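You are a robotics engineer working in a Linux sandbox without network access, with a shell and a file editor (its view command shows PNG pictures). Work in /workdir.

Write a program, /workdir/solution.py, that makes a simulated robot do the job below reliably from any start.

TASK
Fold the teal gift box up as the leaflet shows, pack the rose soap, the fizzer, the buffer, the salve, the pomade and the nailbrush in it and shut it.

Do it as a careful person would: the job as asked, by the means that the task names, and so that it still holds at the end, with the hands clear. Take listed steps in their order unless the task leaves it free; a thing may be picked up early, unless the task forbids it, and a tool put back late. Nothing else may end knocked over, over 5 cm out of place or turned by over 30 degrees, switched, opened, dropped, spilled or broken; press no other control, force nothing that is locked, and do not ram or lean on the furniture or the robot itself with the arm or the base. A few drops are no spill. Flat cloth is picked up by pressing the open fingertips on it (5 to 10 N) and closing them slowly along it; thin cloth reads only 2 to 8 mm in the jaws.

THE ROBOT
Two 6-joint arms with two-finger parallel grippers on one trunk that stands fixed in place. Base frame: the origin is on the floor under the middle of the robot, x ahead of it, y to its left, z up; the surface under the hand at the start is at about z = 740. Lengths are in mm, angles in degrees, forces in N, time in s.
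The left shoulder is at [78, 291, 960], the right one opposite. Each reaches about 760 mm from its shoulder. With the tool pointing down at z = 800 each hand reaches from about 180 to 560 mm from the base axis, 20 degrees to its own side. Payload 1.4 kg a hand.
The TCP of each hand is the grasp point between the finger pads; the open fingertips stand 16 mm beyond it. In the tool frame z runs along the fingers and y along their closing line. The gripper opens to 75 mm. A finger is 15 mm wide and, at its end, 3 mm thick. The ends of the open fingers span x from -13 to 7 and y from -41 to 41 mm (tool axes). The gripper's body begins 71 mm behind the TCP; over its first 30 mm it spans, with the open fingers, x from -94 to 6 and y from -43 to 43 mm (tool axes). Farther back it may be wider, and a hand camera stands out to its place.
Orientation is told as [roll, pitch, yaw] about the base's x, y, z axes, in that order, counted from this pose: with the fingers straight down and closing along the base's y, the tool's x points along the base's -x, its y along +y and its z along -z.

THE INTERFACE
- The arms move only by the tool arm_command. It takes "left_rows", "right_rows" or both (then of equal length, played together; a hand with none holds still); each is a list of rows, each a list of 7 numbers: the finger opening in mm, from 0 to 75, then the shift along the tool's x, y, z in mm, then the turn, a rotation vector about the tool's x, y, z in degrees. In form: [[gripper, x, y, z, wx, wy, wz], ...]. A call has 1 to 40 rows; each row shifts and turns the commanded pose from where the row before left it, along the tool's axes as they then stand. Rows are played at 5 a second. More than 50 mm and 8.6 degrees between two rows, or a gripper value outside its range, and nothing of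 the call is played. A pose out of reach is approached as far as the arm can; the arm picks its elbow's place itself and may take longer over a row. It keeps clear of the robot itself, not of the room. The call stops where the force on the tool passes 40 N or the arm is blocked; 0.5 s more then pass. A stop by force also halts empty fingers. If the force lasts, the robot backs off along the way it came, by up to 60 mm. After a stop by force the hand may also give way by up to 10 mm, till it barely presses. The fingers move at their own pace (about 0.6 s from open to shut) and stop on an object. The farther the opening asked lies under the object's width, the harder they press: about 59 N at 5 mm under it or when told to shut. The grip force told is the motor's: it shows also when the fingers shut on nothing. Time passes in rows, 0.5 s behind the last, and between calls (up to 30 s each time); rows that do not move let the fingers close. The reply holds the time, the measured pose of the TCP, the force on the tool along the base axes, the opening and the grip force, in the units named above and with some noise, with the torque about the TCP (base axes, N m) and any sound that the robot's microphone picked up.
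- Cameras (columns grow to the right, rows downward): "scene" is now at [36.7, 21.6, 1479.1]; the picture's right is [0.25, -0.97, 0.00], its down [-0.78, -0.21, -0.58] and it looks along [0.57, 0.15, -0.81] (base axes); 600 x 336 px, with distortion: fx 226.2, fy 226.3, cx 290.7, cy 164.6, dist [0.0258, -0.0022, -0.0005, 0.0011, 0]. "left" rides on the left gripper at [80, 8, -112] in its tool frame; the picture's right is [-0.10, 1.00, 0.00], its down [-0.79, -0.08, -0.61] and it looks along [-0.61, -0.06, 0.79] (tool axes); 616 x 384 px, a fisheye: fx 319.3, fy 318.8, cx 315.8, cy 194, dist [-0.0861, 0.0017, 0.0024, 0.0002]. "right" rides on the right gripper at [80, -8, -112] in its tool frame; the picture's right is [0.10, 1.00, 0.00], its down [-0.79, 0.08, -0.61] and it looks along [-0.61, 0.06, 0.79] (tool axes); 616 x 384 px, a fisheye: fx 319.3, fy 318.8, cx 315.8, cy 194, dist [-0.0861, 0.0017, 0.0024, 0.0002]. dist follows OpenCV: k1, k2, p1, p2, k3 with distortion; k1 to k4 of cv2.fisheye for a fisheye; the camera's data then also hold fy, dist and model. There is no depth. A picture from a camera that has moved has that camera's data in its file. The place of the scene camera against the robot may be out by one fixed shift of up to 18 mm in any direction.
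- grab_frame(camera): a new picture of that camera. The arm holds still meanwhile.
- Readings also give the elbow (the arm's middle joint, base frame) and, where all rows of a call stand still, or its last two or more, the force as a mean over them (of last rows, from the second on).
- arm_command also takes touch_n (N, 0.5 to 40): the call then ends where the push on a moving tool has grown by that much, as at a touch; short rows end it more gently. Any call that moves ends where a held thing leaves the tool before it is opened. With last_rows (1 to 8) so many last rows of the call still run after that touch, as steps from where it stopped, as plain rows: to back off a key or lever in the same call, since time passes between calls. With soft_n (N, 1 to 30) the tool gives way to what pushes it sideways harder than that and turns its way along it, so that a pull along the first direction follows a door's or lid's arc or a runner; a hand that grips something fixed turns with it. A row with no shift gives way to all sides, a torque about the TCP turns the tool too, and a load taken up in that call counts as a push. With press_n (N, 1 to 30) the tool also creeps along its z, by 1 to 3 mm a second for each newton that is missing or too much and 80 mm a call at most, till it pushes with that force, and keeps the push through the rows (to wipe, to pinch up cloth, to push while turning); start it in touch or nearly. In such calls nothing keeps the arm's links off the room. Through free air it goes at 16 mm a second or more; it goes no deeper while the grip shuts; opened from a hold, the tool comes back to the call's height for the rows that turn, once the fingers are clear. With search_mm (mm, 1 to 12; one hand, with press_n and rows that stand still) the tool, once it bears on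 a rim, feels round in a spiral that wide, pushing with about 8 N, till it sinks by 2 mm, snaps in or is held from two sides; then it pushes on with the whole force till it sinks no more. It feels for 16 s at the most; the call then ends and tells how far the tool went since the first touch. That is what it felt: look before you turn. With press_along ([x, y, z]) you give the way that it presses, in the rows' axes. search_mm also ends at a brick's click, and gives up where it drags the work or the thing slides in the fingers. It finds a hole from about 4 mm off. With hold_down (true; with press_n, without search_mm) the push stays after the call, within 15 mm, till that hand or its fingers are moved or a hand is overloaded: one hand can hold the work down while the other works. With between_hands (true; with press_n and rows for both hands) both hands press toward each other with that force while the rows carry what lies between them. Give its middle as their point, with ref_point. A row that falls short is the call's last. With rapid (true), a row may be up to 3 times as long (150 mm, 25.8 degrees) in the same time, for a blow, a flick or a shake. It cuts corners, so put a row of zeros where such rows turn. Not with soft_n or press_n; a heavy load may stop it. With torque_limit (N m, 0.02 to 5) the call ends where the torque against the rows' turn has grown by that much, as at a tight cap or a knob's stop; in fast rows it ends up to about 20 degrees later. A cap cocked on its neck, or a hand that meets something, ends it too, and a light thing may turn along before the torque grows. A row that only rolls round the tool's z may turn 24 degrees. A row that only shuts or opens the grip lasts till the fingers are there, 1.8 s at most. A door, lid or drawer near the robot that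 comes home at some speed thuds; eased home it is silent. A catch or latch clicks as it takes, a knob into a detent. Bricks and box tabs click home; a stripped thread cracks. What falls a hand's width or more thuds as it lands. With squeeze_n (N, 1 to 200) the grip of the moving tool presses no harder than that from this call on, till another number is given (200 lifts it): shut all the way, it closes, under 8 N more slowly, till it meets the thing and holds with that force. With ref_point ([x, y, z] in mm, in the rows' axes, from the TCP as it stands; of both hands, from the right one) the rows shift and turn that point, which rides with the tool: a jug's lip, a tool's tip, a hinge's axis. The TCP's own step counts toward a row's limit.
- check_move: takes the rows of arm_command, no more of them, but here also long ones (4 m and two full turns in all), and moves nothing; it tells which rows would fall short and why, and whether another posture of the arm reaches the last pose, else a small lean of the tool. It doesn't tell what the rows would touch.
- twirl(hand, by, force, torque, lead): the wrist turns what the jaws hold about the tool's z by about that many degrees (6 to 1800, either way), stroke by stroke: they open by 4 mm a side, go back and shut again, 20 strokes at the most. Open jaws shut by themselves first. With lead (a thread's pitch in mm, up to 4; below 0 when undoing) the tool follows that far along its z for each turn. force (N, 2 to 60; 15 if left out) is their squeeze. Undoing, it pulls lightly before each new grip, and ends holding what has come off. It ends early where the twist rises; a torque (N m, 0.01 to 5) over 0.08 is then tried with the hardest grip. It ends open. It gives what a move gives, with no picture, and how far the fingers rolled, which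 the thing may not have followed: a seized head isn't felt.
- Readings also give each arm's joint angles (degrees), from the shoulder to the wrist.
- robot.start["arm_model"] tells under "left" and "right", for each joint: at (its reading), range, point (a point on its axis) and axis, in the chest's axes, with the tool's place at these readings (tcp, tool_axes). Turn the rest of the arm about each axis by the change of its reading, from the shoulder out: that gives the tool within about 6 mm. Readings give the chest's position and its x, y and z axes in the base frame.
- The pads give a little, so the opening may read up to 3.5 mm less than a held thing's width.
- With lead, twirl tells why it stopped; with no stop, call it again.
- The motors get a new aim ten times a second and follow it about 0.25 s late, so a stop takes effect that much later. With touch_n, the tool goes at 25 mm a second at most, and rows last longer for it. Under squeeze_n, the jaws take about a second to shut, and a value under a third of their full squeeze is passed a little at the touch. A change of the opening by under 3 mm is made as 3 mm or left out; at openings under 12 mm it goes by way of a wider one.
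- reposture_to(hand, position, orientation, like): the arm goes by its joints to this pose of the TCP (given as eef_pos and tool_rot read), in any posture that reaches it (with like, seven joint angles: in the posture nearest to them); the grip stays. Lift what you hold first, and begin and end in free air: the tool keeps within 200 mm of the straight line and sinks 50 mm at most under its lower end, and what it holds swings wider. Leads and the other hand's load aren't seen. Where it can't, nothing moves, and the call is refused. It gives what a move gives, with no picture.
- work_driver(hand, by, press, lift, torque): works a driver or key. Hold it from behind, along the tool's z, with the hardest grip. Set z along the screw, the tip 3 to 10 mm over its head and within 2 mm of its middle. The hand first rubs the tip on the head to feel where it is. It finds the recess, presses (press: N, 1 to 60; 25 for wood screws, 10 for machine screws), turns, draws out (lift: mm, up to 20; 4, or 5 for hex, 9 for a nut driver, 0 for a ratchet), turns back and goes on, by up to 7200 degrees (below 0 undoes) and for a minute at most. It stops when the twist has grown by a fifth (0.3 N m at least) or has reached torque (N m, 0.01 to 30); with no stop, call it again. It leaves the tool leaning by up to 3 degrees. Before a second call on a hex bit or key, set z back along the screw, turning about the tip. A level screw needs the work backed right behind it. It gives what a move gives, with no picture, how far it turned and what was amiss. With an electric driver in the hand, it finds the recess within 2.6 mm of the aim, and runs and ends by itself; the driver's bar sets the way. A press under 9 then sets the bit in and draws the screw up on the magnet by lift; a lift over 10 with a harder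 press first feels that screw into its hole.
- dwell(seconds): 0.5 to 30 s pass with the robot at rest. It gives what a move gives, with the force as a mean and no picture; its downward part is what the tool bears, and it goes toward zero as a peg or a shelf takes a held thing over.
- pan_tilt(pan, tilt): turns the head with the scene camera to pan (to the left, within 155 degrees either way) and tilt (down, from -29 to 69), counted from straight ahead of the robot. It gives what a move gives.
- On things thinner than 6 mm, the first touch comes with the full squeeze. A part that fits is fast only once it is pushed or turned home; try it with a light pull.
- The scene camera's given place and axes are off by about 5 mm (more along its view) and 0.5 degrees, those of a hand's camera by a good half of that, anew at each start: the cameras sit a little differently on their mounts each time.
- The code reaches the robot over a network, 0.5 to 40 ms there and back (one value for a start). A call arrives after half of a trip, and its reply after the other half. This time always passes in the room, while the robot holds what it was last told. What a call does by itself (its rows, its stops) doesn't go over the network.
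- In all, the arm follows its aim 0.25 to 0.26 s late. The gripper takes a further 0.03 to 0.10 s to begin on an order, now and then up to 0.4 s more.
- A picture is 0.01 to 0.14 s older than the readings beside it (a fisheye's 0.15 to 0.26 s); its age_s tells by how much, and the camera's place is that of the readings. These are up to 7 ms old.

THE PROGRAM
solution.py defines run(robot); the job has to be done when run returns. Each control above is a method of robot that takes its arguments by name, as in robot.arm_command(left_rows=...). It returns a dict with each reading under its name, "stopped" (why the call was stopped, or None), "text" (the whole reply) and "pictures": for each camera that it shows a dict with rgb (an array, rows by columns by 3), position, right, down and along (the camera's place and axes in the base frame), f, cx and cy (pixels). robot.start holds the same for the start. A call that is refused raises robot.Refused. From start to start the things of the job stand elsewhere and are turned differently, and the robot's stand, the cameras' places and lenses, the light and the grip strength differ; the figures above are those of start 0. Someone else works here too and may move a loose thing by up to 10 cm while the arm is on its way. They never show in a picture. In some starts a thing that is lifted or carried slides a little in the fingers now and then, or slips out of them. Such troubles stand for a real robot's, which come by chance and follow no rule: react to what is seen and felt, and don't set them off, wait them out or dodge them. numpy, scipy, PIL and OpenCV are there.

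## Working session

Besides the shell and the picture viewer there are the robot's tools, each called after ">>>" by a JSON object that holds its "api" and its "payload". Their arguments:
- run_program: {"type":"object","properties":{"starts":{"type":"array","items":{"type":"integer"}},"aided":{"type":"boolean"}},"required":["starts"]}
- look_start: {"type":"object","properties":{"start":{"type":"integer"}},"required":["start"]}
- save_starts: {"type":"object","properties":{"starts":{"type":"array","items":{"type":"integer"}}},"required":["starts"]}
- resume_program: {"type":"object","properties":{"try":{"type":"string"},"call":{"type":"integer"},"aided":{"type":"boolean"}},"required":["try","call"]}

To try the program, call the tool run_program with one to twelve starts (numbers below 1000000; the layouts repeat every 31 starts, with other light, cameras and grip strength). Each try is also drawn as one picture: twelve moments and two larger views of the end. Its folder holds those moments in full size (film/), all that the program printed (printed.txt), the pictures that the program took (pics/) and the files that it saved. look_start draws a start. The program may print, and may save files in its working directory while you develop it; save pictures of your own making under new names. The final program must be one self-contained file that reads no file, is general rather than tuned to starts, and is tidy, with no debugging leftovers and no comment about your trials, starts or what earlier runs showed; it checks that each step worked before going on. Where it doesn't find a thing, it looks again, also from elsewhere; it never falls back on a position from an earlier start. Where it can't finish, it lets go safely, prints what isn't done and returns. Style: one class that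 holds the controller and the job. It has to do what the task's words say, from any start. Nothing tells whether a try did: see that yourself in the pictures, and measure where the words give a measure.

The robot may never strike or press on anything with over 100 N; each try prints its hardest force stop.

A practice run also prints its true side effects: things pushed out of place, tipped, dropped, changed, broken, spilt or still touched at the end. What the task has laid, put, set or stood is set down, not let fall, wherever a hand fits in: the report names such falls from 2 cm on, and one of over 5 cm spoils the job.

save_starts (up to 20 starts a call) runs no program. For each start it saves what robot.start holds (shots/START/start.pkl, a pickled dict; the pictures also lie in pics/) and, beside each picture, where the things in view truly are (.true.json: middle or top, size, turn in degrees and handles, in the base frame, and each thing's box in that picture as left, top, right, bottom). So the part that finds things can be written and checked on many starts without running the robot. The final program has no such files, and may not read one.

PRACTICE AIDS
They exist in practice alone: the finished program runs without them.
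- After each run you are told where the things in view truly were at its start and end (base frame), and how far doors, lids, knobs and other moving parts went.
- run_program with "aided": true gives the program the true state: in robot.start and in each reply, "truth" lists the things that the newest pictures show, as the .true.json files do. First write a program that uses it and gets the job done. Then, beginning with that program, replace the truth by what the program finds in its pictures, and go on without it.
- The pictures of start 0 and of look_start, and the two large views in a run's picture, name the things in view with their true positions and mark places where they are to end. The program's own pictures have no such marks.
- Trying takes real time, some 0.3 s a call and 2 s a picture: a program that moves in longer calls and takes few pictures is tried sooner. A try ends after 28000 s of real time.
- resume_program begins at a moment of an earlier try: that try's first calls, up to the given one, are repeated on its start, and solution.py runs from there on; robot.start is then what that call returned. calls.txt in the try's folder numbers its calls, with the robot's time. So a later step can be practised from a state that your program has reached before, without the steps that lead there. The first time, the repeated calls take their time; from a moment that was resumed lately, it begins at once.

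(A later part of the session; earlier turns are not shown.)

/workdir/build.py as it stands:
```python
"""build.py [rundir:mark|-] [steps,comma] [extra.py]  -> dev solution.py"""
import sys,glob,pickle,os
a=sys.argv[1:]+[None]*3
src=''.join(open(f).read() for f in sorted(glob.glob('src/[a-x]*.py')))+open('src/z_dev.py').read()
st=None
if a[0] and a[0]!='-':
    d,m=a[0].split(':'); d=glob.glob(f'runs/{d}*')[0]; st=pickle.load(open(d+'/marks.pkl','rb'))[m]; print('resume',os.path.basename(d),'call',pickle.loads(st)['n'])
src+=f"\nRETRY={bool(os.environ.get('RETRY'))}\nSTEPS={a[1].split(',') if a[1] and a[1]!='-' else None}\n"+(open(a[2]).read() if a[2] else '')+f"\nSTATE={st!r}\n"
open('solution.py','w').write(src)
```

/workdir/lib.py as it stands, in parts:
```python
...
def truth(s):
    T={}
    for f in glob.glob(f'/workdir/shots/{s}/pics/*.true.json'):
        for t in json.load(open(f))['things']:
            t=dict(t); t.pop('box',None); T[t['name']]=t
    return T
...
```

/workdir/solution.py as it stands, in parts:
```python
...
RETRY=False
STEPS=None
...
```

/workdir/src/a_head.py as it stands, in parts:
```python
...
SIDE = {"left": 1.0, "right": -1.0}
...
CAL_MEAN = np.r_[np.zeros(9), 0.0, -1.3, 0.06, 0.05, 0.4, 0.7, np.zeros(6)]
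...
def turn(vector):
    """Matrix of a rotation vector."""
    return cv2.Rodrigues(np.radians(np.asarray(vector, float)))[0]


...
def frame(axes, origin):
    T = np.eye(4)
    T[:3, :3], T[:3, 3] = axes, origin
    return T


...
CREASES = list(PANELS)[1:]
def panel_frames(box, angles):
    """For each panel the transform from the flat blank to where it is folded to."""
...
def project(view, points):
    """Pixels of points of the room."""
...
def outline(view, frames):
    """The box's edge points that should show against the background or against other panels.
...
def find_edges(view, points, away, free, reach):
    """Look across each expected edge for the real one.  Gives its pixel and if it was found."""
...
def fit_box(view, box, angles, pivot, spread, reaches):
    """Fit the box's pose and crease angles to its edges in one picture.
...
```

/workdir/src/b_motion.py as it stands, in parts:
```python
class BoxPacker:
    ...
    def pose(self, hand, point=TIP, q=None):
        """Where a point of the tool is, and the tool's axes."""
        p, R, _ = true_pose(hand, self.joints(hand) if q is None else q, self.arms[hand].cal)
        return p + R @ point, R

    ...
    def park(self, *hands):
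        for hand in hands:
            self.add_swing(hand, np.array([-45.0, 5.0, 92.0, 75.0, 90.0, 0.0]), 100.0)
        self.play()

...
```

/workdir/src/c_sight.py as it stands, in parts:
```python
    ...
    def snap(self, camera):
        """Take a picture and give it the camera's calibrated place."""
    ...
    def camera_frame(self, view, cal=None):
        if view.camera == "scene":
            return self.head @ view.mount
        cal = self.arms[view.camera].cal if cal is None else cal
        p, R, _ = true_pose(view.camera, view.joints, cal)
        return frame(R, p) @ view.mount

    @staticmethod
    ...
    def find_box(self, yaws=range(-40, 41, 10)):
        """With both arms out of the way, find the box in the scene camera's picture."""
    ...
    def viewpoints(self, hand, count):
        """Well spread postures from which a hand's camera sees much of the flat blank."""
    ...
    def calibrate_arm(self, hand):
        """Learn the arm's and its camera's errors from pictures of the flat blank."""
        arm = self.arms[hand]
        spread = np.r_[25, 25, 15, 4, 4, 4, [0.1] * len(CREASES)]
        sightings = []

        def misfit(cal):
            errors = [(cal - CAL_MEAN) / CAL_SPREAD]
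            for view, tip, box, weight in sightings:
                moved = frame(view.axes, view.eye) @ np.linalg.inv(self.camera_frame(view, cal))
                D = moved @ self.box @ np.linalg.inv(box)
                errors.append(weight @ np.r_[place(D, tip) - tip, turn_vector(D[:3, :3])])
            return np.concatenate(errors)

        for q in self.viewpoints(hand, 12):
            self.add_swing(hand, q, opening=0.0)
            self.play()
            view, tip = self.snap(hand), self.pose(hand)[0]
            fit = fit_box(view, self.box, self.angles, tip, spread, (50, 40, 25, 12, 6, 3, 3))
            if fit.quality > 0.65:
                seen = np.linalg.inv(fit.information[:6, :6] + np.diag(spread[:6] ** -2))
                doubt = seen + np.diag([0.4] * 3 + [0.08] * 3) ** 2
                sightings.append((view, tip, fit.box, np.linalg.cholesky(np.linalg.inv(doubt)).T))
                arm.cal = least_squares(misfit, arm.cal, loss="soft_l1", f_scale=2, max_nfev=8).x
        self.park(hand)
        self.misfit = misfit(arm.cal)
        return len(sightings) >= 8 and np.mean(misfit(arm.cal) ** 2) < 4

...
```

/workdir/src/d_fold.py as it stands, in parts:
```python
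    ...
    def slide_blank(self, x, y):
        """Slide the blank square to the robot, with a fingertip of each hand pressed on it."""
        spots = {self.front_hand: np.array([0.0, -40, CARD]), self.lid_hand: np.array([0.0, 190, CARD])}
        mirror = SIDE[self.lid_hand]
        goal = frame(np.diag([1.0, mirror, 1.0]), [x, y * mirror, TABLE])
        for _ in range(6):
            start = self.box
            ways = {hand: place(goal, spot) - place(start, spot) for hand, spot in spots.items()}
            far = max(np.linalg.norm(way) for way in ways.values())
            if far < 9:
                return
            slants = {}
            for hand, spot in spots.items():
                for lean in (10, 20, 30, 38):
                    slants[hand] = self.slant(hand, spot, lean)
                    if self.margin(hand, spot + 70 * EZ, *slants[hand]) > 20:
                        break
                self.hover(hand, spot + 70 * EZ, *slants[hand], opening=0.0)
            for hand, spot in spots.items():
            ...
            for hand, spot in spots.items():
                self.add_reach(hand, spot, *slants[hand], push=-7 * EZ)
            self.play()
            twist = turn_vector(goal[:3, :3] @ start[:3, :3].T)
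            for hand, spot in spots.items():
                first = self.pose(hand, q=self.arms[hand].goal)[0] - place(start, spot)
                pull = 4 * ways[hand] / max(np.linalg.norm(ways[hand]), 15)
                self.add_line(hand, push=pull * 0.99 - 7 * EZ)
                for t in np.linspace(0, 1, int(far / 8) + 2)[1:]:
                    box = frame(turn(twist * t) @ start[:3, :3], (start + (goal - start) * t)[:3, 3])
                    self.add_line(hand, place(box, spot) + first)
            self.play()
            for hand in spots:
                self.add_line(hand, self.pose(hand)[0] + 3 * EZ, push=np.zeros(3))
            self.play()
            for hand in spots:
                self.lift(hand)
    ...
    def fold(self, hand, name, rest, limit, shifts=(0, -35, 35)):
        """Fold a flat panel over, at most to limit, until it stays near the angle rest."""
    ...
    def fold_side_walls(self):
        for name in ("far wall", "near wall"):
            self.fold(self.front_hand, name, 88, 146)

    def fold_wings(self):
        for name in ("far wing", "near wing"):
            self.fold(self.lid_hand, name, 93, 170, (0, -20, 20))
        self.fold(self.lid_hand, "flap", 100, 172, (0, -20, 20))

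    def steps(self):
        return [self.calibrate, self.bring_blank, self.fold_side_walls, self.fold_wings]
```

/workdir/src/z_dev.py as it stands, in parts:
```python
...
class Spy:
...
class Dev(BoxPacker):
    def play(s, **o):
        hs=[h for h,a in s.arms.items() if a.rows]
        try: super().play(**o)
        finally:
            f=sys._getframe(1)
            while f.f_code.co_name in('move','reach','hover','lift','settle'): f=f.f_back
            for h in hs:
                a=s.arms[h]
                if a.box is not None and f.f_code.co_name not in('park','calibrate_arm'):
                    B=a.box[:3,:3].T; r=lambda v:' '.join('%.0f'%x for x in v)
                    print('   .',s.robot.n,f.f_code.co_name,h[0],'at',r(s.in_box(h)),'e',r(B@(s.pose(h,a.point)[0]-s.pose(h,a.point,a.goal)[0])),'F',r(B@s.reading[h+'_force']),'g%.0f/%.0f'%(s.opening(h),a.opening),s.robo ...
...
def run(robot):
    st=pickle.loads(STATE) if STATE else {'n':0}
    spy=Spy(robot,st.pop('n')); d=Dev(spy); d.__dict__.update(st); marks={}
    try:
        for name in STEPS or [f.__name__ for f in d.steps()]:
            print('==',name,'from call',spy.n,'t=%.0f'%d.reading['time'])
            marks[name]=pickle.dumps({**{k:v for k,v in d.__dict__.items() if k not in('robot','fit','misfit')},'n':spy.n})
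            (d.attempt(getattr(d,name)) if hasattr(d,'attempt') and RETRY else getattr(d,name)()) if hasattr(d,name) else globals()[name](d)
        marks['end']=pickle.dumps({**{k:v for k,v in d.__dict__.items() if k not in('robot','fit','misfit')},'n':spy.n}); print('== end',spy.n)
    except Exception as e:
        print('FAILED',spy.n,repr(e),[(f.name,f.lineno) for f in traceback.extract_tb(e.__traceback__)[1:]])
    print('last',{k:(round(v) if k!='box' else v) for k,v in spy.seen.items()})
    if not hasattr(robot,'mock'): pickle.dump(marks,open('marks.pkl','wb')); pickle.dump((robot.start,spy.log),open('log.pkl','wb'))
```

View /workdir/start0/pics/000_scene.png

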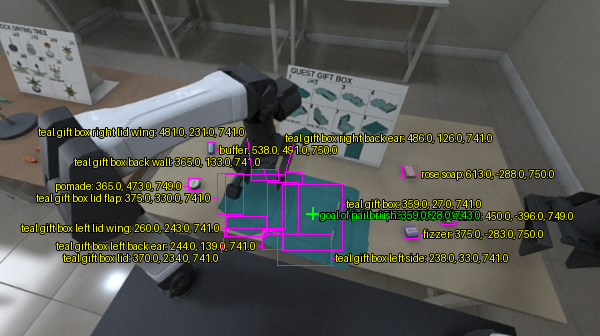

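```bash
cd /workdir && cat lib.py mont.py last.sh; ls v | head -50; ls runs; cat shots/0/pics/*scene*.true.json | head -c 2500
```

```text
import pickle,json,numpy as np,glob
def start(s): return pickle.load(open(f'/workdir/shots/{s}/start.pkl','rb'))
def truth(s):
    T={}
    for f in glob.glob(f'/workdir/shots/{s}/pics/*.true.json'):
        for t in json.load(open(f))['things']:
            t=dict(t); t.pop('box',None); T[t['name']]=t
    return T
exec(open('/workdir/dev/kin.py').read()); exec(open('/workdir/dev/cam.py').read())
def boxpose(T):
    b=T['teal gift box']; c=np.array(b['centre'][:2]); 
    M={'lid flap':(0,303.7),'lid':(0,207.1),'left lid wing':(-110.8,210.5),'right lid wing':(110.8,210.5),'inner wall':(0,-161.6),'front wall':(0,-106.2),'back wall':(0,106.2),'wall top':(0,-134),'left side':(-121.1,0),'right side':(121.1,0),'left back ear':(-120.9,105.8),'right back ear':(120.9,105.8),'left front ear':(-120.9,-107.4),'right front ear':(120.9,-107.4)}
    A=[(0,0)];Bq=[c]
    for k,v in M.items():
        if 'teal gift box '+k in T: A.append(v);Bq.append(T['teal gift box '+k]['centre'][:2])
    A=np.array(A,float)@[1,1j];Bq=np.array(Bq,float)@[1,1j]
    z=((Bq-Bq.mean())*np.conj(A-A.mean())).sum()+1e3*np.exp(1j*np.radians(b['yaw'])); z/=abs(z); o=Bq.mean()-z*A.mean()
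    return np.array([o.real,o.imag,740]),np.degrees(np.angle(z))
exec(open('/workdir/dev/model.py').read())
exec(open('/workdir/dev/cal.py').read())
import sys,cv2,numpy as np
# usage: mont.py out cols scale rot files...
out,cols,sc,rot=sys.argv[1],int(sys.argv[2]),float(sys.argv[3]),int(sys.argv[4])
ims=[]
for f in sys.argv[5:]:
    i=cv2.imread(f)
    if rot and 'scene' not in f and 'film' not in f: i=i[::-1,::-1].copy()
    i=cv2.resize(i,None,fx=sc,fy=sc,interpolation=cv2.INTER_CUBIC if sc>1 else cv2.INTER_AREA)
    cv2.putText(i,f.split('/')[-1][:-4],(3,14),0,.5,(0,255,255),1); ims.append(i)
H=max(i.shape[0] for i in ims);W=max(i.shape[1] for i in ims)
rows=(len(ims)+cols-1)//cols
o=np.zeros((rows*H,cols*W,3),np.uint8)
for k,i in enumerate(ims): o[k//cols*H:k//cols*H+i.shape[0],k%cols*W:k%cols*W+i.shape[1]]=i
cv2.imwrite(out,o)
# last.sh cols scale sel(sed expr) [rundir]
D=${4:-$(ls -d runs/* | tail -1)}
python3 mont.py v/a.png $1 $2 1 $(ls $D/pics/*.png | grep -v '/000_' | sort -V | sed -n "$3")
a.png
b.png
003_start31
004_start31
005_start0
005_start11
005_start13
005_start31
005_start4
006_start31
007_start31
008_start31
009_start31
010_start31
011_start31
012_start31
013_start31
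014_start31
015_start31
016_start31
017_start31
018_start31
019_start31
{"time_s": 0.0, "things": [{"name": "teal gift box", "centre": [359.0, 27.0, 741.0], "size": [193.0, 163.0, 3.0], "yaw": -3.0, "tilt": 0, "foot_top_z": [740.0, 743.0], "box": [282, 184, 342, 250]}, {"name": "rose soap", "centre": [613.0, -288.0, 750.0], "size": [52.0, 34.0, 20.0], "yaw": -164.0, "tilt": 0, "foot_top_z": [740.0, 760.0], "box": [402, 165, 417, 179]}, {"name": "teal gift box inside", "top": [359.0, 28.0, 743.0], "size": [166.0, 126.0], "yaw": -3.0}, {"name": "fizzer", "centre": [375.0, -283.0, 750.0], "size": [36.0, 36.0, 20.0], "yaw": 110.0, "tilt": 0, "foot_top_z": [740.0, 760.0], "box": [403, 225, 419, 238]}, {"name": "buffer", "centre": [538.0, 491.0, 750.0], "size": [56.0, 24.0, 20.0], "yaw": -153.0, "tilt": 0, "foot_top_z": [740.0, 760.0], "box": [207, 142, 215, 155]}, {"name": "salve", "centre": [450.0, -396.0, 749.0], "size": [36.0, 36.0, 18.0], "yaw": -7.0, "tilt": 0, "foot_top_z": [740.0, 758.0], "box": [439, 212, 454, 224]}, {"name": "pomade", "centre": [365.0, 473.0, 749.0], "size": [42.0, 42.0, 19.0], "yaw": -169.0, "tilt": 0, "foot_top_z": [740.0, 759.0], "box": [188, 178, 201, 190]}, {"name": "nailbrush", "centre": [549.0, 362.0, 750.0], "size": [60.0, 28.0, 20.0], "yaw": -120.0, "tilt": 0, "foot_top_z": [740.0, 760.0]}, {"name": "teal gift box left back ear", "centre": [244.0, 139.0, 741.0], "handles": [[255.0, 159.0, 741.0]], "moves": "turns", "axis": [1.0, -0.05, 0.0], "pivot": [242.0, 111.0, 741.0], "now": 0.0, "shut_open": [90.0, 0.0], "box": [262, 230, 283, 249]}, {"name": "teal gift box back wall", "centre": [365.0, 133.0, 741.0], "moves": "turns", "axis": [1.0, -0.05, 0.0], "pivot": [364.0, 108.0, 741.0], "now": -0.0, "shut_open": [90.0, 0.0], "box": [267, 182, 298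, 234]}, {"name": "teal gift box left lid wing", "centre": [260.0, 243.0, 741.0], "handles": [[246.0, 255.0, 741.0]], "moves": "turns", "axis": [0.05, 1.0, 0.0], "pivot": [278.0, 239.0, 741.0], "now": 0.0, "shut_open": [90.0, 0.0], "box": [226, 216, 266, 236]}, {"name": "teal gift box lid", "centre": [370.0, 234.0, 741.0], "moves": "turns", "axis": [1.0, -0.05, 0.0], "pivot": [366.0, 157.0, 741.0], "now": 0.0, "shut_open": [90.0, 0.0], "box": [225, 174, 285, 228]}, {"name": "teal gift box left side", "centre": [238.0, 33.0, 741.0], "moves": "turns", "axis": [0.05, 1.0, 0.0], "pivot": [263.0, 32.0, 741.0], "now": 0.0, "shut_open": [90.0, 0.0], "box": [277, 234, 331, 265]}, {"name": "teal gift box lid flap", "centre": [375.0, 330.0, 741.0], "handles": [[376.0, 3
```

```bash
cd /workdir && python3 - <<'E'
import re
s=open('src/d_fold.py').read()
s=s.replace('''            self.fold(self.front_hand, name, 88, 146)
''','''            self.fold(self.front_hand, name, 88, 146)
        self.park(self.front_hand)
''').replace('''(0, -20, 20))

    def steps''','''(0, -20, 20))
        self.park(self.lid_hand)

    def steps''')
open('src/d_fold.py','w').write(s)
E
python3 build.py - - && python3 mock.py 31; python3 -c "
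import lib
T=lib.truth(31)
for k,t in T.items():
    if 'box' not in k or k=='teal gift box': print(k,t.get('centre'),t.get('size'),t.get('yaw'))
"
```

```text
call 29 {'right xmax': 592} ['park:555', 'calibrate:767']
call 53 {'right xmax': 603} ['pinch:865', 'fold:898 far wall', 'fold_side_walls:914 far wall']
call 54 {'right xmax': 603} ['pinch:866', 'fold:898 far wall', 'fold_side_walls:914 far wall']
call 55 {'right xmax': 603} ['pinch:869', 'fold:898 far wall', 'fold_side_walls:914 far wall']
call 56 {'right xmax': 600} ['pinch:875', 'fold:898 far wall', 'fold_side_walls:914 far wall']
calls 108 time 286 warnings 5
teal gift box [359.0, 27.0, 741.0] [193.0, 163.0, 3.0] -3.0
rose soap [613.0, -288.0, 750.0] [52.0, 34.0, 20.0] -164.0
fizzer [375.0, -283.0, 750.0] [36.0, 36.0, 20.0] 110.0
buffer [538.0, 491.0, 750.0] [56.0, 24.0, 20.0] -153.0
salve [450.0, -396.0, 749.0] [36.0, 36.0, 18.0] -7.0
pomade [365.0, 473.0, 749.0] [42.0, 42.0, 19.0] -169.0
nailbrush [549.0, 362.0, 750.0] [60.0, 28.0, 20.0] -120.0
```

>>> {"api": "run_program", "payload": {"starts": [31], "aided": true}}

```text
start 31: the program ran to its end; ended at 290 s after 130 calls; force stops 0; side effects: none; picture: runs/020_start31/film.png
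truly, at the start (base frame, mm): teal gift box middle [359.0, 27.0, 741.0], turned -3.0 degrees; rose soap middle [613.0, -288.0, 750.0], turned -164.0 degrees; teal gift box inside top [359.0, 28.0, 743.0], turned -3.0 degrees; fizzer middle [375.0, -283.0, 750.0], turned 110.0 degrees; buffer middle [538.0, 491.0, 750.0], turned -153.0 degrees; salve middle [450.0, -396.0, 749.0], turned -7.0 degrees; pomade middle [365.0, 473.0, 749.0], turned -169.0 degrees; nailbrush middle [549.0, 362.0, 750.0], turned -120.0 degrees; teal gift box lid flap middle [375.0, 330.0, 741.0], turned to 0.0 degrees (shut 90.0, open 0.0); teal gift box left lid wing middle [260.0, 243.0, 741.0], turned to 0.0 degrees (shut 90.0, open 0.0); teal gift box lid middle [370.0, 234.0, 741.0], turned to 0.0 degrees (shut 90.0, open 0.0); teal gift box inner wall middle [351.0, -135.0, 741.0], turned to -0.0 degrees (shut 90.0, open 0.0); teal gift box wall top middle [352.0, -107.0, 741.0], turned to -0.0 degrees (shut 90.0, open 0.0); teal gift box left back ear middle [244.0, 139.0, 741.0], turned to 0.0 degrees (shut 90.0, open 0.0); teal gift box right lid wing middle [481.0, 231.0, 741.0], turned to 0.0 degrees (shut 90.0, open 0.0); teal gift box front wall middle [354.0, -79.0, 741.0], turned to -0.0 degrees (shut 90.0, open 0.0)
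truly, at the end (base frame, mm): teal gift box middle [359.0, 27.0, 741.0], turned -3.0 degrees; rose soap middle [613.0, -288.0, 750.0], turned -164.0 degrees; teal gift box inside top [359.0, 28.0, 743.0], turned -3.0 degrees; fizzer middle [375.0, -283.0, 750.0], turned 110.0 degrees; buffer middle [538.0, 491.0, 750.0], turned -153.0 degrees; salve middle [450.0, -396.0, 749.0], turned -7.0 degrees; pomade middle [365.0, 473.0, 749.0], turned -169.0 degrees; nailbrush middle [549.0, 362.0, 750.0], turned -120.0 degrees; teal gift box lid flap middle [375.0, 330.0, 741.0], turned to 0.0 degrees (shut 90.0, open 0.0); teal gift box left lid wing middle [260.0, 243.0, 741.0], turned to 0.0 degrees (shut 90.0, open 0.0); teal gift box lid middle [370.0, 234.0, 741.0], turned to 0.0 degrees (shut 90.0, open 0.0); teal gift box right lid wing middle [481.0, 231.0, 741.0], turned to 0.0 degrees (shut 90.0, open 0.0)
truly, parts that move: teal gift box lid flap turns from 90 (shut) to 0 (open) degrees: 0 at the start, 0 to 0 on the way, 0 at the end; teal gift box left lid wing turns from 90 (shut) to 0 (open) degrees: 0 at the start, 0 to 0 on the way, 0 at the end; teal gift box lid turns from 90 (shut) to 0 (open) degrees: 0 at the start, 0 to 0 on the way, 0 at the end; teal gift box inner wall turns from 90 (shut) to 0 (open) degrees: -0 at the start, -0 to -0 on the way, -0 at the end; teal gift box wall top turns from 90 (shut) to 0 (open) degrees: -0 at the start, -0 to -0 on the way, -0 at the end; teal gift box left back ear turns from 90 (shut) to 0 (open) degrees: 0 at the start, 0 to 0 on the way, 0 at the end; teal gift box right lid wing turns from 90 (shut) to 0 (open) degrees: 0 at the start, 0 to 0 on the way, 0 at the end; teal gift box front wall turns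 from 90 (shut) to 0 (open) degrees: -0 at the start, -0 to -0 on the way, -0 at the end
== calibrate from call 0 t=0
 found 4 [360.9  19.8 740. ] yaw-3.0 box=359,27,y-3,t0
 cal left False 12 8.37 [ 0.5  1.7 -0.8 -5.   1.2  0.1 -5.4 -7.5  9.5  0.  -1.  -0.1  0.6 -0.3  0.6  0.   0.   0.   0.   0.   0. ]
 found 46 [360.8  19.7 740. ] yaw-3.0 
 cal left False 12 10.43 [ 0.2  1.9 -0.3 -3.5  1.4 -0.  -9.2 -7.2  3.8 -0.3 -1.3 -0.   0.1  0.1  1.   0.   0.   0.   0.   0.   0. ]
 found 88 [360.7  19.7 740. ] yaw-3.0 
 cal left False 12 11.16 [ 0.3  0.7  1.5 -4.2  1.1 -0.1 -6.1 -8.8  5.3  0.  -1.3  0.   0.   0.2  0.7  0.   0.   0.   0.   0.   0. ]
 found 130 [360.7  19.7 740. ] yaw-3.0 
FAILED 130 RuntimeError('the left arm cannot be calibrated') [('calibrate', 772)]
last {'box': array([359.,  27.,  -3.,   0.])}
```

```bash
cd /workdir && python3 - <<'E'
s=open('src/c_sight.py').read()
s=s.replace('''        return frame(R, p) @ view.mount
''','''        return frame(R, p) @ view.mount @ frame(turn(cal[15:18]), cal[18:21])
''')
open('src/c_sight.py','w').write(s)
E
cat > replay.py <<'E'
"""offline helpers on the real source: load(run) -> (start, log); Replay robot gives logged replies in order"""
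import glob,pickle,sys
exec(''.join(open(f).read() for f in sorted(glob.glob('/workdir/src/[a-z]*.py'))))
STATE=None;STEPS=None;RETRY=False
def rundir(n): return glob.glob(f'/workdir/runs/{n}*')[0]
def load(n): return pickle.load(open(rundir(n)+'/log.pkl','rb'))
def mark(n,m): return pickle.loads(pickle.load(open(rundir(n)+'/marks.pkl','rb'))[m])
class Replay:
    mock=True
    class Refused(Exception): pass
    def __init__(s,n,at=0):
        s.start,s.log=load(n); s.i=0; s.seek(at)
    def seek(s,at): s.i=next((i for i,l in enumerate(s.log) if l[0]>at),0)
    def __getattr__(s,k):
        def f(**a):
            j=next(i for i in range(s.i,len(s.log)) if s.log[i][1]=='grab_frame')
            if k=='grab_frame': s.i=j+1; return s.log[j][3]
            return s.log[j-1][3]
        return f
def view_at(d,r,call):
    r.seek(call-1); cam=r.log[r.i][2]['camera']; d.robot=r; return d.snap(cam)
def draw(view,box,angles,reach=3,sc=1.5):
    im=cv2.resize(np.uint8(view.rgb[...,::-1]),None,fx=sc,fy=sc,interpolation=cv2.INTER_CUBIC)
    P,A,O,F=outline(view,panel_frames(box,angles))
    if len(P):
        px,found=find_edges(view,P,A,F,reach)
        for a,b,f,fr in zip(project(view,P),px,found,F):
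            cv2.circle(im,tuple(np.int32(np.round((a+.5)*sc-.5))),1,((0,255,0) if fr else (255,255,0)) if f and np.linalg.norm(a-b)<1.5 else ((0,0,255) if fr else (255,0,255)),-1)
    return im[::-1,::-1].copy() if view.camera!='scene' else im
def tile(ims,cols,out='/workdir/v/a.png'):
    H=max(i.shape[0] for i in ims);W=max(i.shape[1] for i in ims); o=np.zeros((-(-len(ims)//cols)*H,cols*W,3),np.uint8)
    for k,i in enumerate(ims): o[k//cols*H:k//cols*H+i.shape[0],k%cols*W:k%cols*W+i.shape[1]]=i
    cv2.imwrite(out,o)
E
cat > /tmp/t.py <<'E'
exec(open('/workdir/replay.py').read())
r=Replay('020'); d=Dev(Spy(r,0))
t=time.process_time()
d.find_box(range(0,360,10)); print(time.process_time()-t)
for k in range(3):
    d.arms['left'].cal=CAL_MEAN.copy()
    t=time.process_time(); d.calibrate_arm('left'); print(time.process_time()-t); d.find_box()
print(d.misfit[21:].reshape(-1,6))
E
python3 /tmp/t.py
```

```text
Traceback (most recent call last):
  File "/tmp/t.py", line 2, in <module>
    r=Replay('020'); d=Dev(Spy(r,0))
  File "<string>", line 12, in __init__
  File "<string>", line 6, in load
FileNotFoundError: [Errno 2] No such file or directory: '/workdir/runs/020_start31/log.pkl'
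```

```bash
cd /workdir && ls -la runs/020_start31 runs/020_start31/pics | head -40; ls -la runs/005_start31/log.pkl; cat runs/020_start31/pics/0*left.json | head -c 1200; head -c 600 runs/020_start31/calls.txt; df -h . | tail -1
```

```text
runs/020_start31:
total 1212
drwxr-xr-x  4 agent agent    4096 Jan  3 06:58 .
drwxr-xr-x 24 agent agent    4096 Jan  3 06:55 ..
-rw-r--r--  1 agent agent    2670 Jan  1  1970 calls.txt
drwxr-xr-x  2 agent agent    4096 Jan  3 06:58 film
-rw-r--r--  1 agent agent 1163801 Jan  1  1970 film.png
drwxr-xr-x  2 agent agent    4096 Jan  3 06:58 pics
-rw-r--r--  1 agent agent     725 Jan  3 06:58 printed.txt
-rw-r--r--  1 agent agent   47634 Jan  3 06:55 solution.py

runs/020_start31/pics:
total 12500
drwxr-xr-x 2 agent agent   4096 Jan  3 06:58 .
drwxr-xr-x 4 agent agent   4096 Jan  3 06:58 ..
-rw-r--r-- 1 agent agent    273 Jan  1  1970 000_left.json
-rw-r--r-- 1 agent agent 305052 Jan  1  1970 000_left.png
-rw-r--r-- 1 agent agent    273 Jan  1  1970 000_right.json
-rw-r--r-- 1 agent agent 341119 Jan  1  1970 000_right.png
-rw-r--r-- 1 agent agent    268 Jan  1  1970 000_scene.json
-rw-r--r-- 1 agent agent 240616 Jan  1  1970 000_scene.png
-rw-r--r-- 1 agent agent    270 Jan  1  1970 004_scene.json
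-rw-r--r-- 1 agent agent 238014 Jan  1  1970 004_scene.png
-rw-r--r-- 1 agent agent    276 Jan  1  1970 009_left.json
-rw-r--r-- 1 agent agent 292470 Jan  1  1970 009_left.png
-rw-r--r-- 1 agent agent    275 Jan  1  1970 013_left.json
-rw-r--r-- 1 agent agent 289645 Jan  1  1970 013_left.png
-rw-r--r-- 1 agent agent    275 Jan  1  1970 017_left.json
-rw-r--r-- 1 agent agent 286376 Jan  1  1970 017_left.png
-rw-r--r-- 1 agent agent    271 Jan  1  1970 020_left.json
-rw-r--r-- 1 agent agent 293621 Jan  1  1970 020_left.png
-rw-r--r-- 1 agent agent    270 Jan  1  1970 024_left.json
-rw-r--r-- 1 agent agent 297409 Jan  1  1970 024_left.png
-rw-r--r-- 1 agent agent    272 Jan  1  1970 028_left.json
-rw-r--r-- 1 agent agent 293668 Jan  1  1970 028_left.png
-rw-r--r-- 1 agent agent    272 Jan  1  1970 032_left.json
-rw-r--r-- 1 agent agent 303915 Jan  1  1970 032_left.png
-rw-r--r-- 1 agent agent    271 Jan  1  1970 036_left.json
-rw-r--r-- 1 agent agent 296849 Jan  1  1970 036_left.png
-rw-r--r-- 1 agent agent    270 Jan  1  1970 040_left.json
-rw-r--r-- 1 agent agent 37320038 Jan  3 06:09 runs/005_start31/log.pkl
{"position": [163.6, 491.8, 1097.7], "right": [0.0962, 0.9953, 0.0158], "down": [0.7866, -0.0857, 0.6115], "along": [0.6099, -0.0465, -0.7911], "f": 319.3, "cx": 315.8, "cy": 194.0, "fy": 318.8, "dist": [-0.0861, 0.0017, 0.0024, 0.0002], "model": "fisheye", "age_s": 0.213}{"position": [352.5, 110.4, 1033.4], "right": [0.6295, -0.7742, -0.0657], "down": [-0.7398, -0.6232, 0.2538], "along": [-0.2374, -0.1111, -0.965], "f": 319.3, "cx": 315.8, "cy": 194.0, "fy": 318.8, "dist": [-0.0861, 0.0017, 0.0024, 0.0002], "model": "fisheye", "age_s": 0.215}{"position": [420.9, 351.1, 925.7], "right": [0.8588, -0.5043, 0.0901], "down": [-0.3524, -0.4538, 0.8185], "along": [-0.3719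, -0.7346, -0.5674], "f": 319.3, "cx": 315.8, "cy": 194.0, "fy": 318.8, "dist": [-0.0861, 0.0017, 0.0024, 0.0002], "model": "fisheye", "age_s": 0.205}{"position": [451.9, 18.8, 978.7], "right": [0.7555, -0.6548, -0.0233], "down": [-0.4671, -0.5631, 0.6817], "along": [-0.4595, -0.5041, -0.7313], "f": 319.3, "cx": 315.8, "cy": 194.0, "fy": 318.8, "dist": [-0.0861, 0.0017, 0.0024, 0.0002], "model": "fisheye", "age_s": 0.189}{"position": [388.6, 162.3, 883.1], "right": [0.843, 0.0652, -0.5339], "down": [0.5149, -0.3845, 0.761 2.5 s arm_command
2 3.6 s pan_tilt
3 4.6 s dwell
4 4.6 s grab_frame
5 14.4 s arm_command
6 16.0 s arm_command
7 17.0 s dwell
8 17.0 s grab_frame
9 22.3 s arm_command
10 23.3 s dwell
11 23.3 s grab_frame
12 29.1 s arm_command
13 30.1 s dwell
14 30.1 s grab_frame
15 33.0 s arm_command
16 34.0 s dwell
17 34.0 s grab_frame
18 39.4 s arm_command
19 40.4 s dwell
20 40.5 s grab_frame
21 46.5 s arm_command
22 47.5 s dwell
23 47.5 s grab_frame
24 55.1 s arm_command
25 56.1 s dwell
26 56.1 s grab_frame
27 62.0 s arm_command
28 63.0 s dwell
29 63.0 s grab_frame
30 67.0 s arm_command
31 68.0 s dwell
32 /dev/vda        252G  1.9G   80G   3% /
```

```bash
cd /workdir && sed -i "s/if not hasattr(robot,'mock'):/if 'mock' not in vars(type(robot)):/" src/z_dev.py && python3 build.py - -
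```

```text
(no output)
```

>>> {"api": "run_program", "payload": {"starts": [31], "aided": true}}

```text
start 31: the program ran to its end; ended at 409 s after 189 calls; force stops 0; side effects: none; picture: runs/021_start31/film.png
truly, at the start (base frame, mm): teal gift box middle [359.0, 27.0, 741.0], turned -3.0 degrees; rose soap middle [613.0, -288.0, 750.0], turned -164.0 degrees; teal gift box inside top [359.0, 28.0, 743.0], turned -3.0 degrees; fizzer middle [375.0, -283.0, 750.0], turned 110.0 degrees; buffer middle [538.0, 491.0, 750.0], turned -153.0 degrees; salve middle [450.0, -396.0, 749.0], turned -7.0 degrees; pomade middle [365.0, 473.0, 749.0], turned -169.0 degrees; nailbrush middle [549.0, 362.0, 750.0], turned -120.0 degrees; teal gift box lid flap middle [375.0, 330.0, 741.0], turned to 0.0 degrees (shut 90.0, open 0.0); teal gift box left lid wing middle [260.0, 243.0, 741.0], turned to 0.0 degrees (shut 90.0, open 0.0); teal gift box lid middle [370.0, 234.0, 741.0], turned to 0.0 degrees (shut 90.0, open 0.0); teal gift box inner wall middle [351.0, -135.0, 741.0], turned to -0.0 degrees (shut 90.0, open 0.0); teal gift box wall top middle [352.0, -107.0, 741.0], turned to -0.0 degrees (shut 90.0, open 0.0); teal gift box left back ear middle [244.0, 139.0, 741.0], turned to 0.0 degrees (shut 90.0, open 0.0); teal gift box right lid wing middle [481.0, 231.0, 741.0], turned to 0.0 degrees (shut 90.0, open 0.0); teal gift box front wall middle [354.0, -79.0, 741.0], turned to -0.0 degrees (shut 90.0, open 0.0)
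truly, at the end (base frame, mm): teal gift box middle [399.0, -134.0, 742.0], turned 2.0 degrees; rose soap middle [613.0, -288.0, 750.0], turned -164.0 degrees; teal gift box inside top [399.0, -132.0, 743.0], turned 2.0 degrees; fizzer middle [379.0, -339.0, 750.0], turned 98.0 degrees; buffer middle [538.0, 491.0, 750.0], turned -153.0 degrees; salve middle [450.0, -396.0, 749.0], turned -7.0 degrees; pomade middle [365.0, 473.0, 749.0], turned -169.0 degrees; nailbrush middle [549.0, 362.0, 750.0], turned -120.0 degrees; teal gift box inner wall middle [404.0, -296.0, 742.0], turned to 0.0 degrees (shut 90.0, open 0.0); teal gift box left front ear middle [282.0, -245.0, 742.0], turned to 0.0 degrees (shut 90.0, open 0.0); teal gift box wall top middle [404.0, -268.0, 742.0], turned to 0.1 degrees (shut 90.0, open 0.0); teal gift box front wall middle [403.0, -240.0, 742.0], turned to 0.2 degrees (shut 90.0, open 0.0); teal gift box lid flap middle [390.0, 170.0, 742.0], turned to 0.0 degrees (shut 90.0, open 0.0)
truly, parts that move: teal gift box lid flap turns from 90 (shut) to 0 (open) degrees: 0 at the start, 0 to 0 on the way, 0 at the end; teal gift box left lid wing turns from 90 (shut) to 0 (open) degrees: 0 at the start, 0 to 0.1 on the way, 0.1 at the end; teal gift box lid turns from 90 (shut) to 0 (open) degrees: 0 at the start, 0 to 0 on the way, 0 at the end; teal gift box inner wall turns from 90 (shut) to 0 (open) degrees: -0 at the start, -0 to -0 on the way, 0 at the end; teal gift box wall top turns from 90 (shut) to 0 (open) degrees: -0 at the start, -0 to 0.1 on the way, 0.1 at the end; teal gift box left back ear turns from 90 (shut) to 0 (open) degrees: 0 at the start, 0 to 0 on the way, 0 at the end; teal gift box right lid wing turns from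 90 (shut) to 0 (open) degrees: 0 at the start, 0 to 0.1 on the way, 0.1 at the end; teal gift box front wall turns from 90 (shut) to 0 (open) degrees: -0 at the start, -0 to 0.2 on the way, 0.2 at the end
 at -1 191 7 e -0 1 -0 F 0 -0 2 g0/0 
   . 147 slide_blank l at -1 192 5 e -1 2 2 F 1 0 10 g0/0 
   . 147 slide_blank r at -2 -41 5 e -2 -1 2 F -4 -3 10 g0/0 
   . 148 slide_blank l at -2 190 5 e -7 9 2 F -4 6 9 g0/0 
   . 148 slide_blank r at -1 -44 5 e 0 5 2 F 2 5 7 g0/0 
   . 149 slide_blank l at -1 194 6 e 1 4 -2 F 5 -4 -1 g0/0 
   . 149 slide_blank r at -3 -43 8 e -2 1 -0 F 1 0 -3 g0/0 
   . 150 slide_blank r at -1 -43 76 e 0 1 1 F -0 0 -1 g0/0 
   . 151 slide_blank l at -1 193 73 e 1 3 -2 F -2 0 -2 g0/0 
 found 155 [ 399.6 -140.5  740. ] yaw1.6 
   . 156 slide_blank r at -1 -39 72 e -1 1 -1 F -1 -2 2 g0/0 
   . 157 slide_blank l at 1 189 74 e 1 -1 1 F -4 4 -0 g0/0 
 look 159 r q0.93 [ 399.8 -140.   740.3] yaw1.7 tilt [ 0.  -0.1] 
   . 160 slide_blank r at -2 -40 7 e -2 0 0 F 0 -1 2 g0/0 
 look 162 l q0.92 [ 399.3 -141.6  740.1] yaw1.6 tilt [0.1 0.1] 
   . 163 slide_blank l at -0 191 7 e -0 1 0 F 1 -0 2 g0/0 
   . 164 slide_blank l at -1 192 5 e -1 1 2 F 0 -0 10 g0/0 
   . 164 slide_blank r at -3 -40 5 e -3 -0 2 F -1 1 10 g0/0 
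   . 165 slide_blank l at -1 190 5 e -6 10 2 F -4 6 8 g0/0 
   . 165 slide_blank r at -2 -43 5 e -1 6 2 F 3 5 6 g0/0 
   . 166 slide_blank l at -1 193 6 e 0 3 -2 F 5 -3 -1 g0/0 
   . 166 slide_blank r at -3 -42 8 e -1 1 0 F 0 -1 -3 g0/0 
   . 167 slide_blank r at -3 -42 75 e -0 2 0 F -0 1 -1 g0/0 
   . 168 slide_blank l at -0 193 74 e 1 2 -1 F -1 0 -3 g0/0 
 found 172 [ 399.4 -140.3  740. ] yaw1.6 
   . 173 slide_blank r at -1 -39 73 e -0 1 0 F -1 -1 2 g0/0 
   . 174 slide_blank l at 1 190 72 e 1 -0 -1 F -3 3 1 g0/0 
 look 176 r q0.92 [ 399.4 -139.8  740.3] yaw1.8 tilt [ 0.  -0.1] 
   . 177 slide_blank r at -2 -38 8 e -2 2 1 F 1 0 3 g0/0 
 look 179 l q0.92 [ 399.2 -141.5  740.5] yaw1.6 tilt [0.1 0.1] 
   . 180 slide_blank l at -1 191 7 e -1 1 -0 F 1 -0 2 g0/0 
   . 181 slide_blank l at -2 193 4 e -2 3 1 F -4 4 11 g0/0 
   . 181 slide_blank r at -4 -39 5 e -4 1 2 F 0 -0 10 g0/0 
   . 182 slide_blank l at -2 190 4 e -8 9 1 F -4 6 9 g0/0 
   . 182 slide_blank r at -2 -42 5 e -1 7 2 F 0 4 6 g0/0 
   . 183 slide_blank l at -1 192 6 e 2 2 -1 F 4 -3 -1 g0/0 
   . 183 slide_blank r at -4 -41 9 e -2 2 1 F -2 -1 -2 g0/0 
   . 184 slide_blank r at -3 -41 75 e -1 1 0 F -1 0 -2 g0/0 
   . 185 slide_blank l at -1 192 73 e 2 2 -1 F -1 1 -3 g0/0 
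 found 189 [ 399.5 -140.6  740. ] yaw1.6 
FAILED 189 RuntimeError('the blank does not slide into place') [('bring_blank', 909), ('slide_blank', 822)]
last {'box': array([ 400., -134.,    2.,    0.])}
```

```bash
cd /workdir && ls runs/021_start31; head -60 runs/021_start31/printed.txt | cut -c1-170
```

```text
calls.txt
film
film.png
log.pkl
marks.pkl
pics
printed.txt
solution.py
== calibrate from call 0 t=0
 found 4 [360.9  19.8 740. ] yaw-3.0 box=359,27,y-3,t0
 cal left True 12 1.34 [ 0.4  0.1  0.3 -3.4  1.3 -0.1 -8.4 -8.1  2.3 -0.  -1.2  0.   0.2  0.4  0.7 -0.1 -0.2 -0.2  2.1  1.3  3.4]
 found 46 [360.8  19.7 740. ] yaw-3.0 
 cal right True 12 3.90 [ -0.1   0.2   0.3  -3.5  -0.9   2.5 -12.2  -9.5   2.2  -0.1  -1.4   0.1   0.1   0.4   0.7  -0.2   0.    0.1  -0.8  -2.5  -5.1]
 found 87 [360.7  19.7 740. ] yaw-3.0 
== bring_blank from call 87 t=180
   . 88 slide_blank r at 1 -39 74 e 1 1 1 F -5 -6 0 g0/0 
   . 89 slide_blank l at -0 191 71 e -0 1 -2 F -2 0 2 g0/0 
 look 91 r q0.94 [360.2  20.2 739.6] yaw-3.1 tilt [ 0.1 -0.1] 
   . 92 slide_blank r at -2 -40 7 e -2 0 0 F 1 0 1 g0/0 
 look 94 l q0.99 [358.2  19.1 740.4] yaw-3.4 tilt [-0.2  0.1] 
   . 95 slide_blank l at -2 191 6 e -2 1 -1 F -1 -0 4 g0/0 
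   . 96 slide_blank l at -2 191 5 e -2 1 2 F -2 0 12 g0/0 
   . 96 slide_blank r at -3 -41 5 e -2 -1 2 F 0 0 9 g0/0 
   . 97 slide_blank l at 29 33 4 e -10 10 2 F -5 7 7 g0/0 box=392,-107,y1,t0
   . 97 slide_blank r at 58 -207 6 e 8 1 3 F 1 4 6 g0/0 
   . 98 slide_blank l at 29 36 5 e 1 3 -2 F 1 -1 -0 g0/0 
   . 98 slide_blank r at 59 -207 9 e 0 0 -0 F -4 -2 2 g0/0 
   . 99 slide_blank r at 58 -207 75 e -0 -0 -1 F 0 0 -3 g0/0 
   . 100 slide_blank l at 29 37 73 e 1 4 -2 F -1 0 -3 g0/0 
 found 104 [ 392.  -114.5  740. ] yaw1.0 
   . 105 slide_blank r at -0 -41 73 e -0 -1 -0 F -0 -1 2 g0/0 
   . 106 slide_blank l at -5 195 69 e -5 5 -4 F -2 2 0 g0/0 
 look 108 r q0.93 [ 392.5 -114.   740.5] yaw1.2 tilt [ 0.  -0.1] 
   . 109 slide_blank r at -1 -39 6 e -1 1 -1 F 0 -0 2 g0/0 
 look 111 l q0.93 [ 392.6 -115.4  740.4] yaw1.0 tilt [0.1 0.1] 
   . 112 slide_blank l at -1 191 6 e -1 1 -1 F 1 0 2 g0/0 
   . 113 slide_blank l at -1 192 4 e -1 1 2 F -3 2 10 g0/0 
   . 113 slide_blank r at -2 -39 5 e -2 1 2 F 3 -1 10 g0/0 
   . 114 slide_blank l at 3 162 4 e -8 8 1 F -6 7 8 g0/0 box=399,-131,y2,t0
   . 114 slide_blank r at 9 -74 6 e 3 2 3 F 2 5 7 g0/0 
   . 115 slide_blank l at 5 165 6 e 2 3 -1 F 5 -4 -1 g0/0 
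   . 115 slide_blank r at 10 -72 10 e 1 2 1 F -1 1 -2 g0/0 
   . 116 slide_blank r at 10 -73 75 e 1 1 0 F -1 1 -2 g0/0 
   . 117 slide_blank l at 4 166 72 e 2 4 -2 F -3 1 -3 g0/0 
 found 121 [ 399.1 -137.6  740. ] yaw1.6 
   . 122 slide_blank r at -1 -41 72 e -1 -1 -1 F -1 -2 0 g0/0 
   . 123 slide_blank l at -0 191 72 e 0 1 -1 F 1 -1 -1 g0/0 
 look 125 r q0.92 [ 399.3 -137.2  740.5] yaw1.7 tilt [ 0.  -0.1] 
   . 126 slide_blank r at -1 -41 7 e -1 -0 -0 F -1 -1 2 g0/0 
 look 128 l q0.94 [ 398.8 -138.9  740.2] yaw1.5 tilt [0.1 0.1] 
   . 129 slide_blank l at -1 192 6 e -1 2 -1 F 1 -1 2 g0/0 
   . 130 slide_blank l at -2 193 5 e -1 3 2 F -0 1 10 g0/0 
   . 130 slide_blank r at -2 -41 5 e -2 -1 2 F 0 -0 9 g0/0 
   . 131 slide_blank l at -1 187 5 e -6 9 2 F -4 6 6 g0/0 box=400,-134,y2,t0
   . 131 slide_blank r at -0 -49 5 e 0 3 2 F 2 5 6 g0/0 
   . 132 slide_blank l at -1 191 6 e 0 4 -2 F 4 -5 -1 g0/0 
   . 132 slide_blank r at -2 -47 7 e -2 2 -1 F -2 -2 -2 g0/0 
   . 133 slide_blank r at 0 -48 75 e 1 1 -0 F -1 0 -2 g0/0 
   . 134 slide_blank l at -1 191 73 e 1 5 -2 F -3 1 -2 g0/0 
 found 138 [ 399.5 -140.9  740. ] yaw1.6 
   . 139 slide_blank r at -1 -42 72 e -1 -2 -1 F -1 -1 2 g0/0 
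   . 140 slide_blank l at 1 191 74 e 1 1 1 F 2 1 0 g0/0 
 look 142 r q0.93 [ 399.3 -140.   740.3] yaw1.7 tilt [-0.  -0.1] 
   . 143 slide_blank r at -2 -41 6 e -2 -1 -1 F -0 -1 1 g0/0 
 look 145 l q0.94 [ 399.3 -141.5  740.3] yaw1.5 tilt [0.  0.1] 
   . 146 slide_blank l at -1 191 7 e -0 1 -0 F 0 -0 2 g0/0 
   . 147 slide_blank l at -1 192 5 e -1 2 2 F 1 0 10 g0/0 
   . 147 slide_blank r at -2 -41 5 e -2 -1 2 F -4 -3 10 g0/0 
```

```bash
cd /workdir && cat > /tmp/t.py <<'E'
exec(open('/workdir/replay.py').read())
r=Replay('021'); d=Dev(Spy(r,0))
t=time.process_time()
d.find_box(range(0,360,10)); print(time.process_time()-t)
for h in SIDE:
    t=time.process_time(); d.calibrate_arm(h); print(time.process_time()-t); 
    print(np.c_[d.misfit[21:].reshape(-1,6),np.array(d.viewpoints(h,12))]); d.find_box()
E
python3 /tmp/t.py
```

```text
 found 4 [360.9  19.8 740. ] yaw-3.0 box=359,27,y-3,t0
0.594444151
 cal left True 12 1.34 [ 0.4  0.1  0.3 -3.4  1.3 -0.1 -8.4 -8.1  2.3 -0.  -1.2  0.   0.2  0.4  0.7 -0.1 -0.2 -0.2  2.1  1.3  3.4]
5.361951995
[[  -0.7   -1.5   -0.2    1.    -0.7    2.3   53.6   19.6  106.3   61.2  111.6  -81.1]
 [  -1.2   -1.2    1.1    0.3    2.    -0.2    4.4   17.5  114.3   54.    70.5 -111.2]
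 [   0.5    1.3    0.8    0.2    2.     1.8   18.5  -17.1  143.4   38.3   93.7  -49.4]
 [   0.4    0.3    0.1   -0.9   -0.4    0.3   27.2   52.7   68.    73.5   48.9  -48.7]
 [   1.8    1.6    1.3   -1.2    1.5    0.7   -7.5    9.7  137.1   11.4   59.4  -13. ]
 [   0.7    0.1    0.5    1.2   -0.5   -0.3   51.2   19.2  123.9    4.5   97.9    4.4]
 [  -2.     0.4   -0.1   -1.5   -2.6    0.8   57.5   60.    47.7   72.4  110.3   12.3]
 [  -1.2   -1.2   -0.4    1.9    2.    -1.3   -3.5   36.7  101.1   62.8   80.6   23.8]
 [   0.5    0.1   -1.7    0.4    3.5   -0.7   58.    46.1   75.9   68.5  127.6   97.6]
 [   1.7    2.1    0.1   -0.9   -0.6    1.9   37.6   12.9  137.7    3.2   77.1   99.9]
 [  -2.1   -0.3   -0.     0.    -1.5   -3.2   30.8   50.4   66.6   62.7   66.2  111.1]
 [   1.3   -0.5   -0.5   -1.3   -0.4   -0.8   43.     4.7  131.9   47.2  121.2  112.1]]
 found 46 [360.8  19.7 740. ] yaw-3.0 
 cal right True 12 3.90 [ -0.1   0.2   0.3  -3.5  -0.9   2.5 -12.2  -9.5   2.2  -0.1  -1.4   0.1   0.1   0.4   0.7  -0.2   0.    0.1  -0.8  -2.5  -5.1]
5.215806738
[[   2.9   -3.9    0.1    3.    -0.9   -0.2   15.9   15.6  115.5   45.8   65.7   81.1]
 [   0.7   -1.3   -0.    -0.2   -0.9    0.9   45.4   12.7  132.4   10.6   92.3  109.8]
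 [  -2.    -0.9    0.4    1.    -1.5    1.    53.5   54.    53.7   74.1  107.4   77.4]
 [  -0.8    0.3    0.4   -0.9    2.2    0.7   37.3   59.5   62.4   54.2   54.8   75.7]
 [   0.3    0.4    0.1    0.4   -0.9   -1.7   47.8   31.2  106.2   34.6  123.1   69.4]
 [  -1.1    1.3   -0.6   -2.1    0.4    3.1   32.6   37.5   94.8   47.4   67.6  -10. ]
 [  -0.2    1.4   -1.4   -0.1   -1.9   -1.6   56.3   70.2   31.1   75.8   90.2  -16.5]
 [  -3.9   -0.7    2.6    0.4   -1.5    2.5   63.7   22.6  115.2   19.7  100.   -20.6]
 [   0.8    0.5    1.1    0.5    1.4    0.3   33.2   68.6   44.8   80.7   46.3  -30.8]
 [  -0.     0.6    0.4   -0.3    1.    -0.4   54.8   47.9   68.1   71.7  116.   -80.2]
 [  11.8   -4.7   -5.2    1.3    2.4   -4.    18.2   10.   124.9   31.    63.6  -92.9]
 [  -0.1    3.    -0.    -1.2    0.9    3.1   25.6   47.1   73.4   69.6   67.8 -110.5]]
 found 87 [360.7  19.7 740. ] yaw-3.0 
```

```bash
cd /workdir && cat > /tmp/t.py <<'E'
exec(open('/workdir/replay.py').read())
r=Replay('021'); d=Dev(Spy(r,0)); d.__dict__.update(mark('021','bring_blank'))
calls=[l[0] for l in r.log if l[1]=='grab_frame' and l[2]['camera']=='right'][:12]
ims=[]
for c in (calls[0],calls[10]):
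    v=view_at(d,r,c); spread = np.r_[25, 25, 15, 4, 4, 4, [0.1] * len(CREASES)]
    f=fit_box(v,d.box,d.angles,d.pose('right')[0],spread,(25,12,6,3,3)); print(f.quality,f.box[:3,3],f.spread[:6])
    ims.append(draw(v,f.box,f.angles,sc=1))
tile(ims,2)
E
python3 /tmp/t.py
```

```text
0.9320388349514563 [359.8  21.8 740.4] [0.7 0.5 0.3 0.1 0.2 0.1]
0.9055555555555556 [356.6  21.3 743.1] [0.2 0.5 0.4 0.1 0.1 0.1]
```

View /workdir/v/a.png

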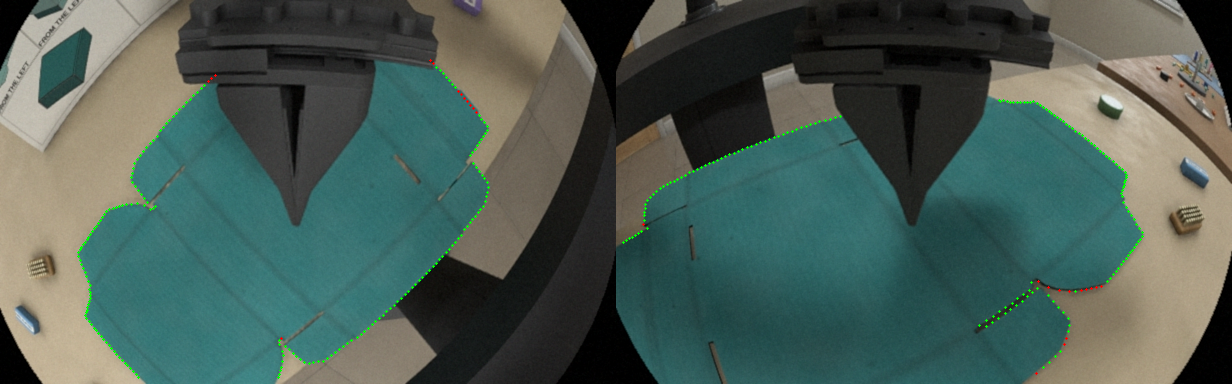

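```bash
cd /workdir && python3 - <<'E'
s=open('src/c_sight.py').read()
s=s.replace("np.mean(misfit(arm.cal) ** 2) < 4","np.median(abs(misfit(arm.cal))) < 1.8")
open('src/c_sight.py','w').write(s)
s=open('src/d_fold.py').read()
s=s.replace('''            if far < 9:
''','''            if far < 12:
''').replace('''                for t in np.linspace(0, 1, int(far / 8) + 2)[1:]:''','''                for t in np.linspace(0, 1.15 + 7 / far, int(far / 8) + 3)[1:]:''')
open('src/d_fold.py','w').write(s)
s=open('src/z_dev.py').read()
s=s.replace("not in('park','calibrate_arm')","not in('park','calibrate_arm','slide_blank')")
open('src/z_dev.py','w').write(s)
E
python3 build.py 021:bring_blank bring_blank,fold_side_walls,fold_wings
```

```text
resume 021_start31 call 87
```

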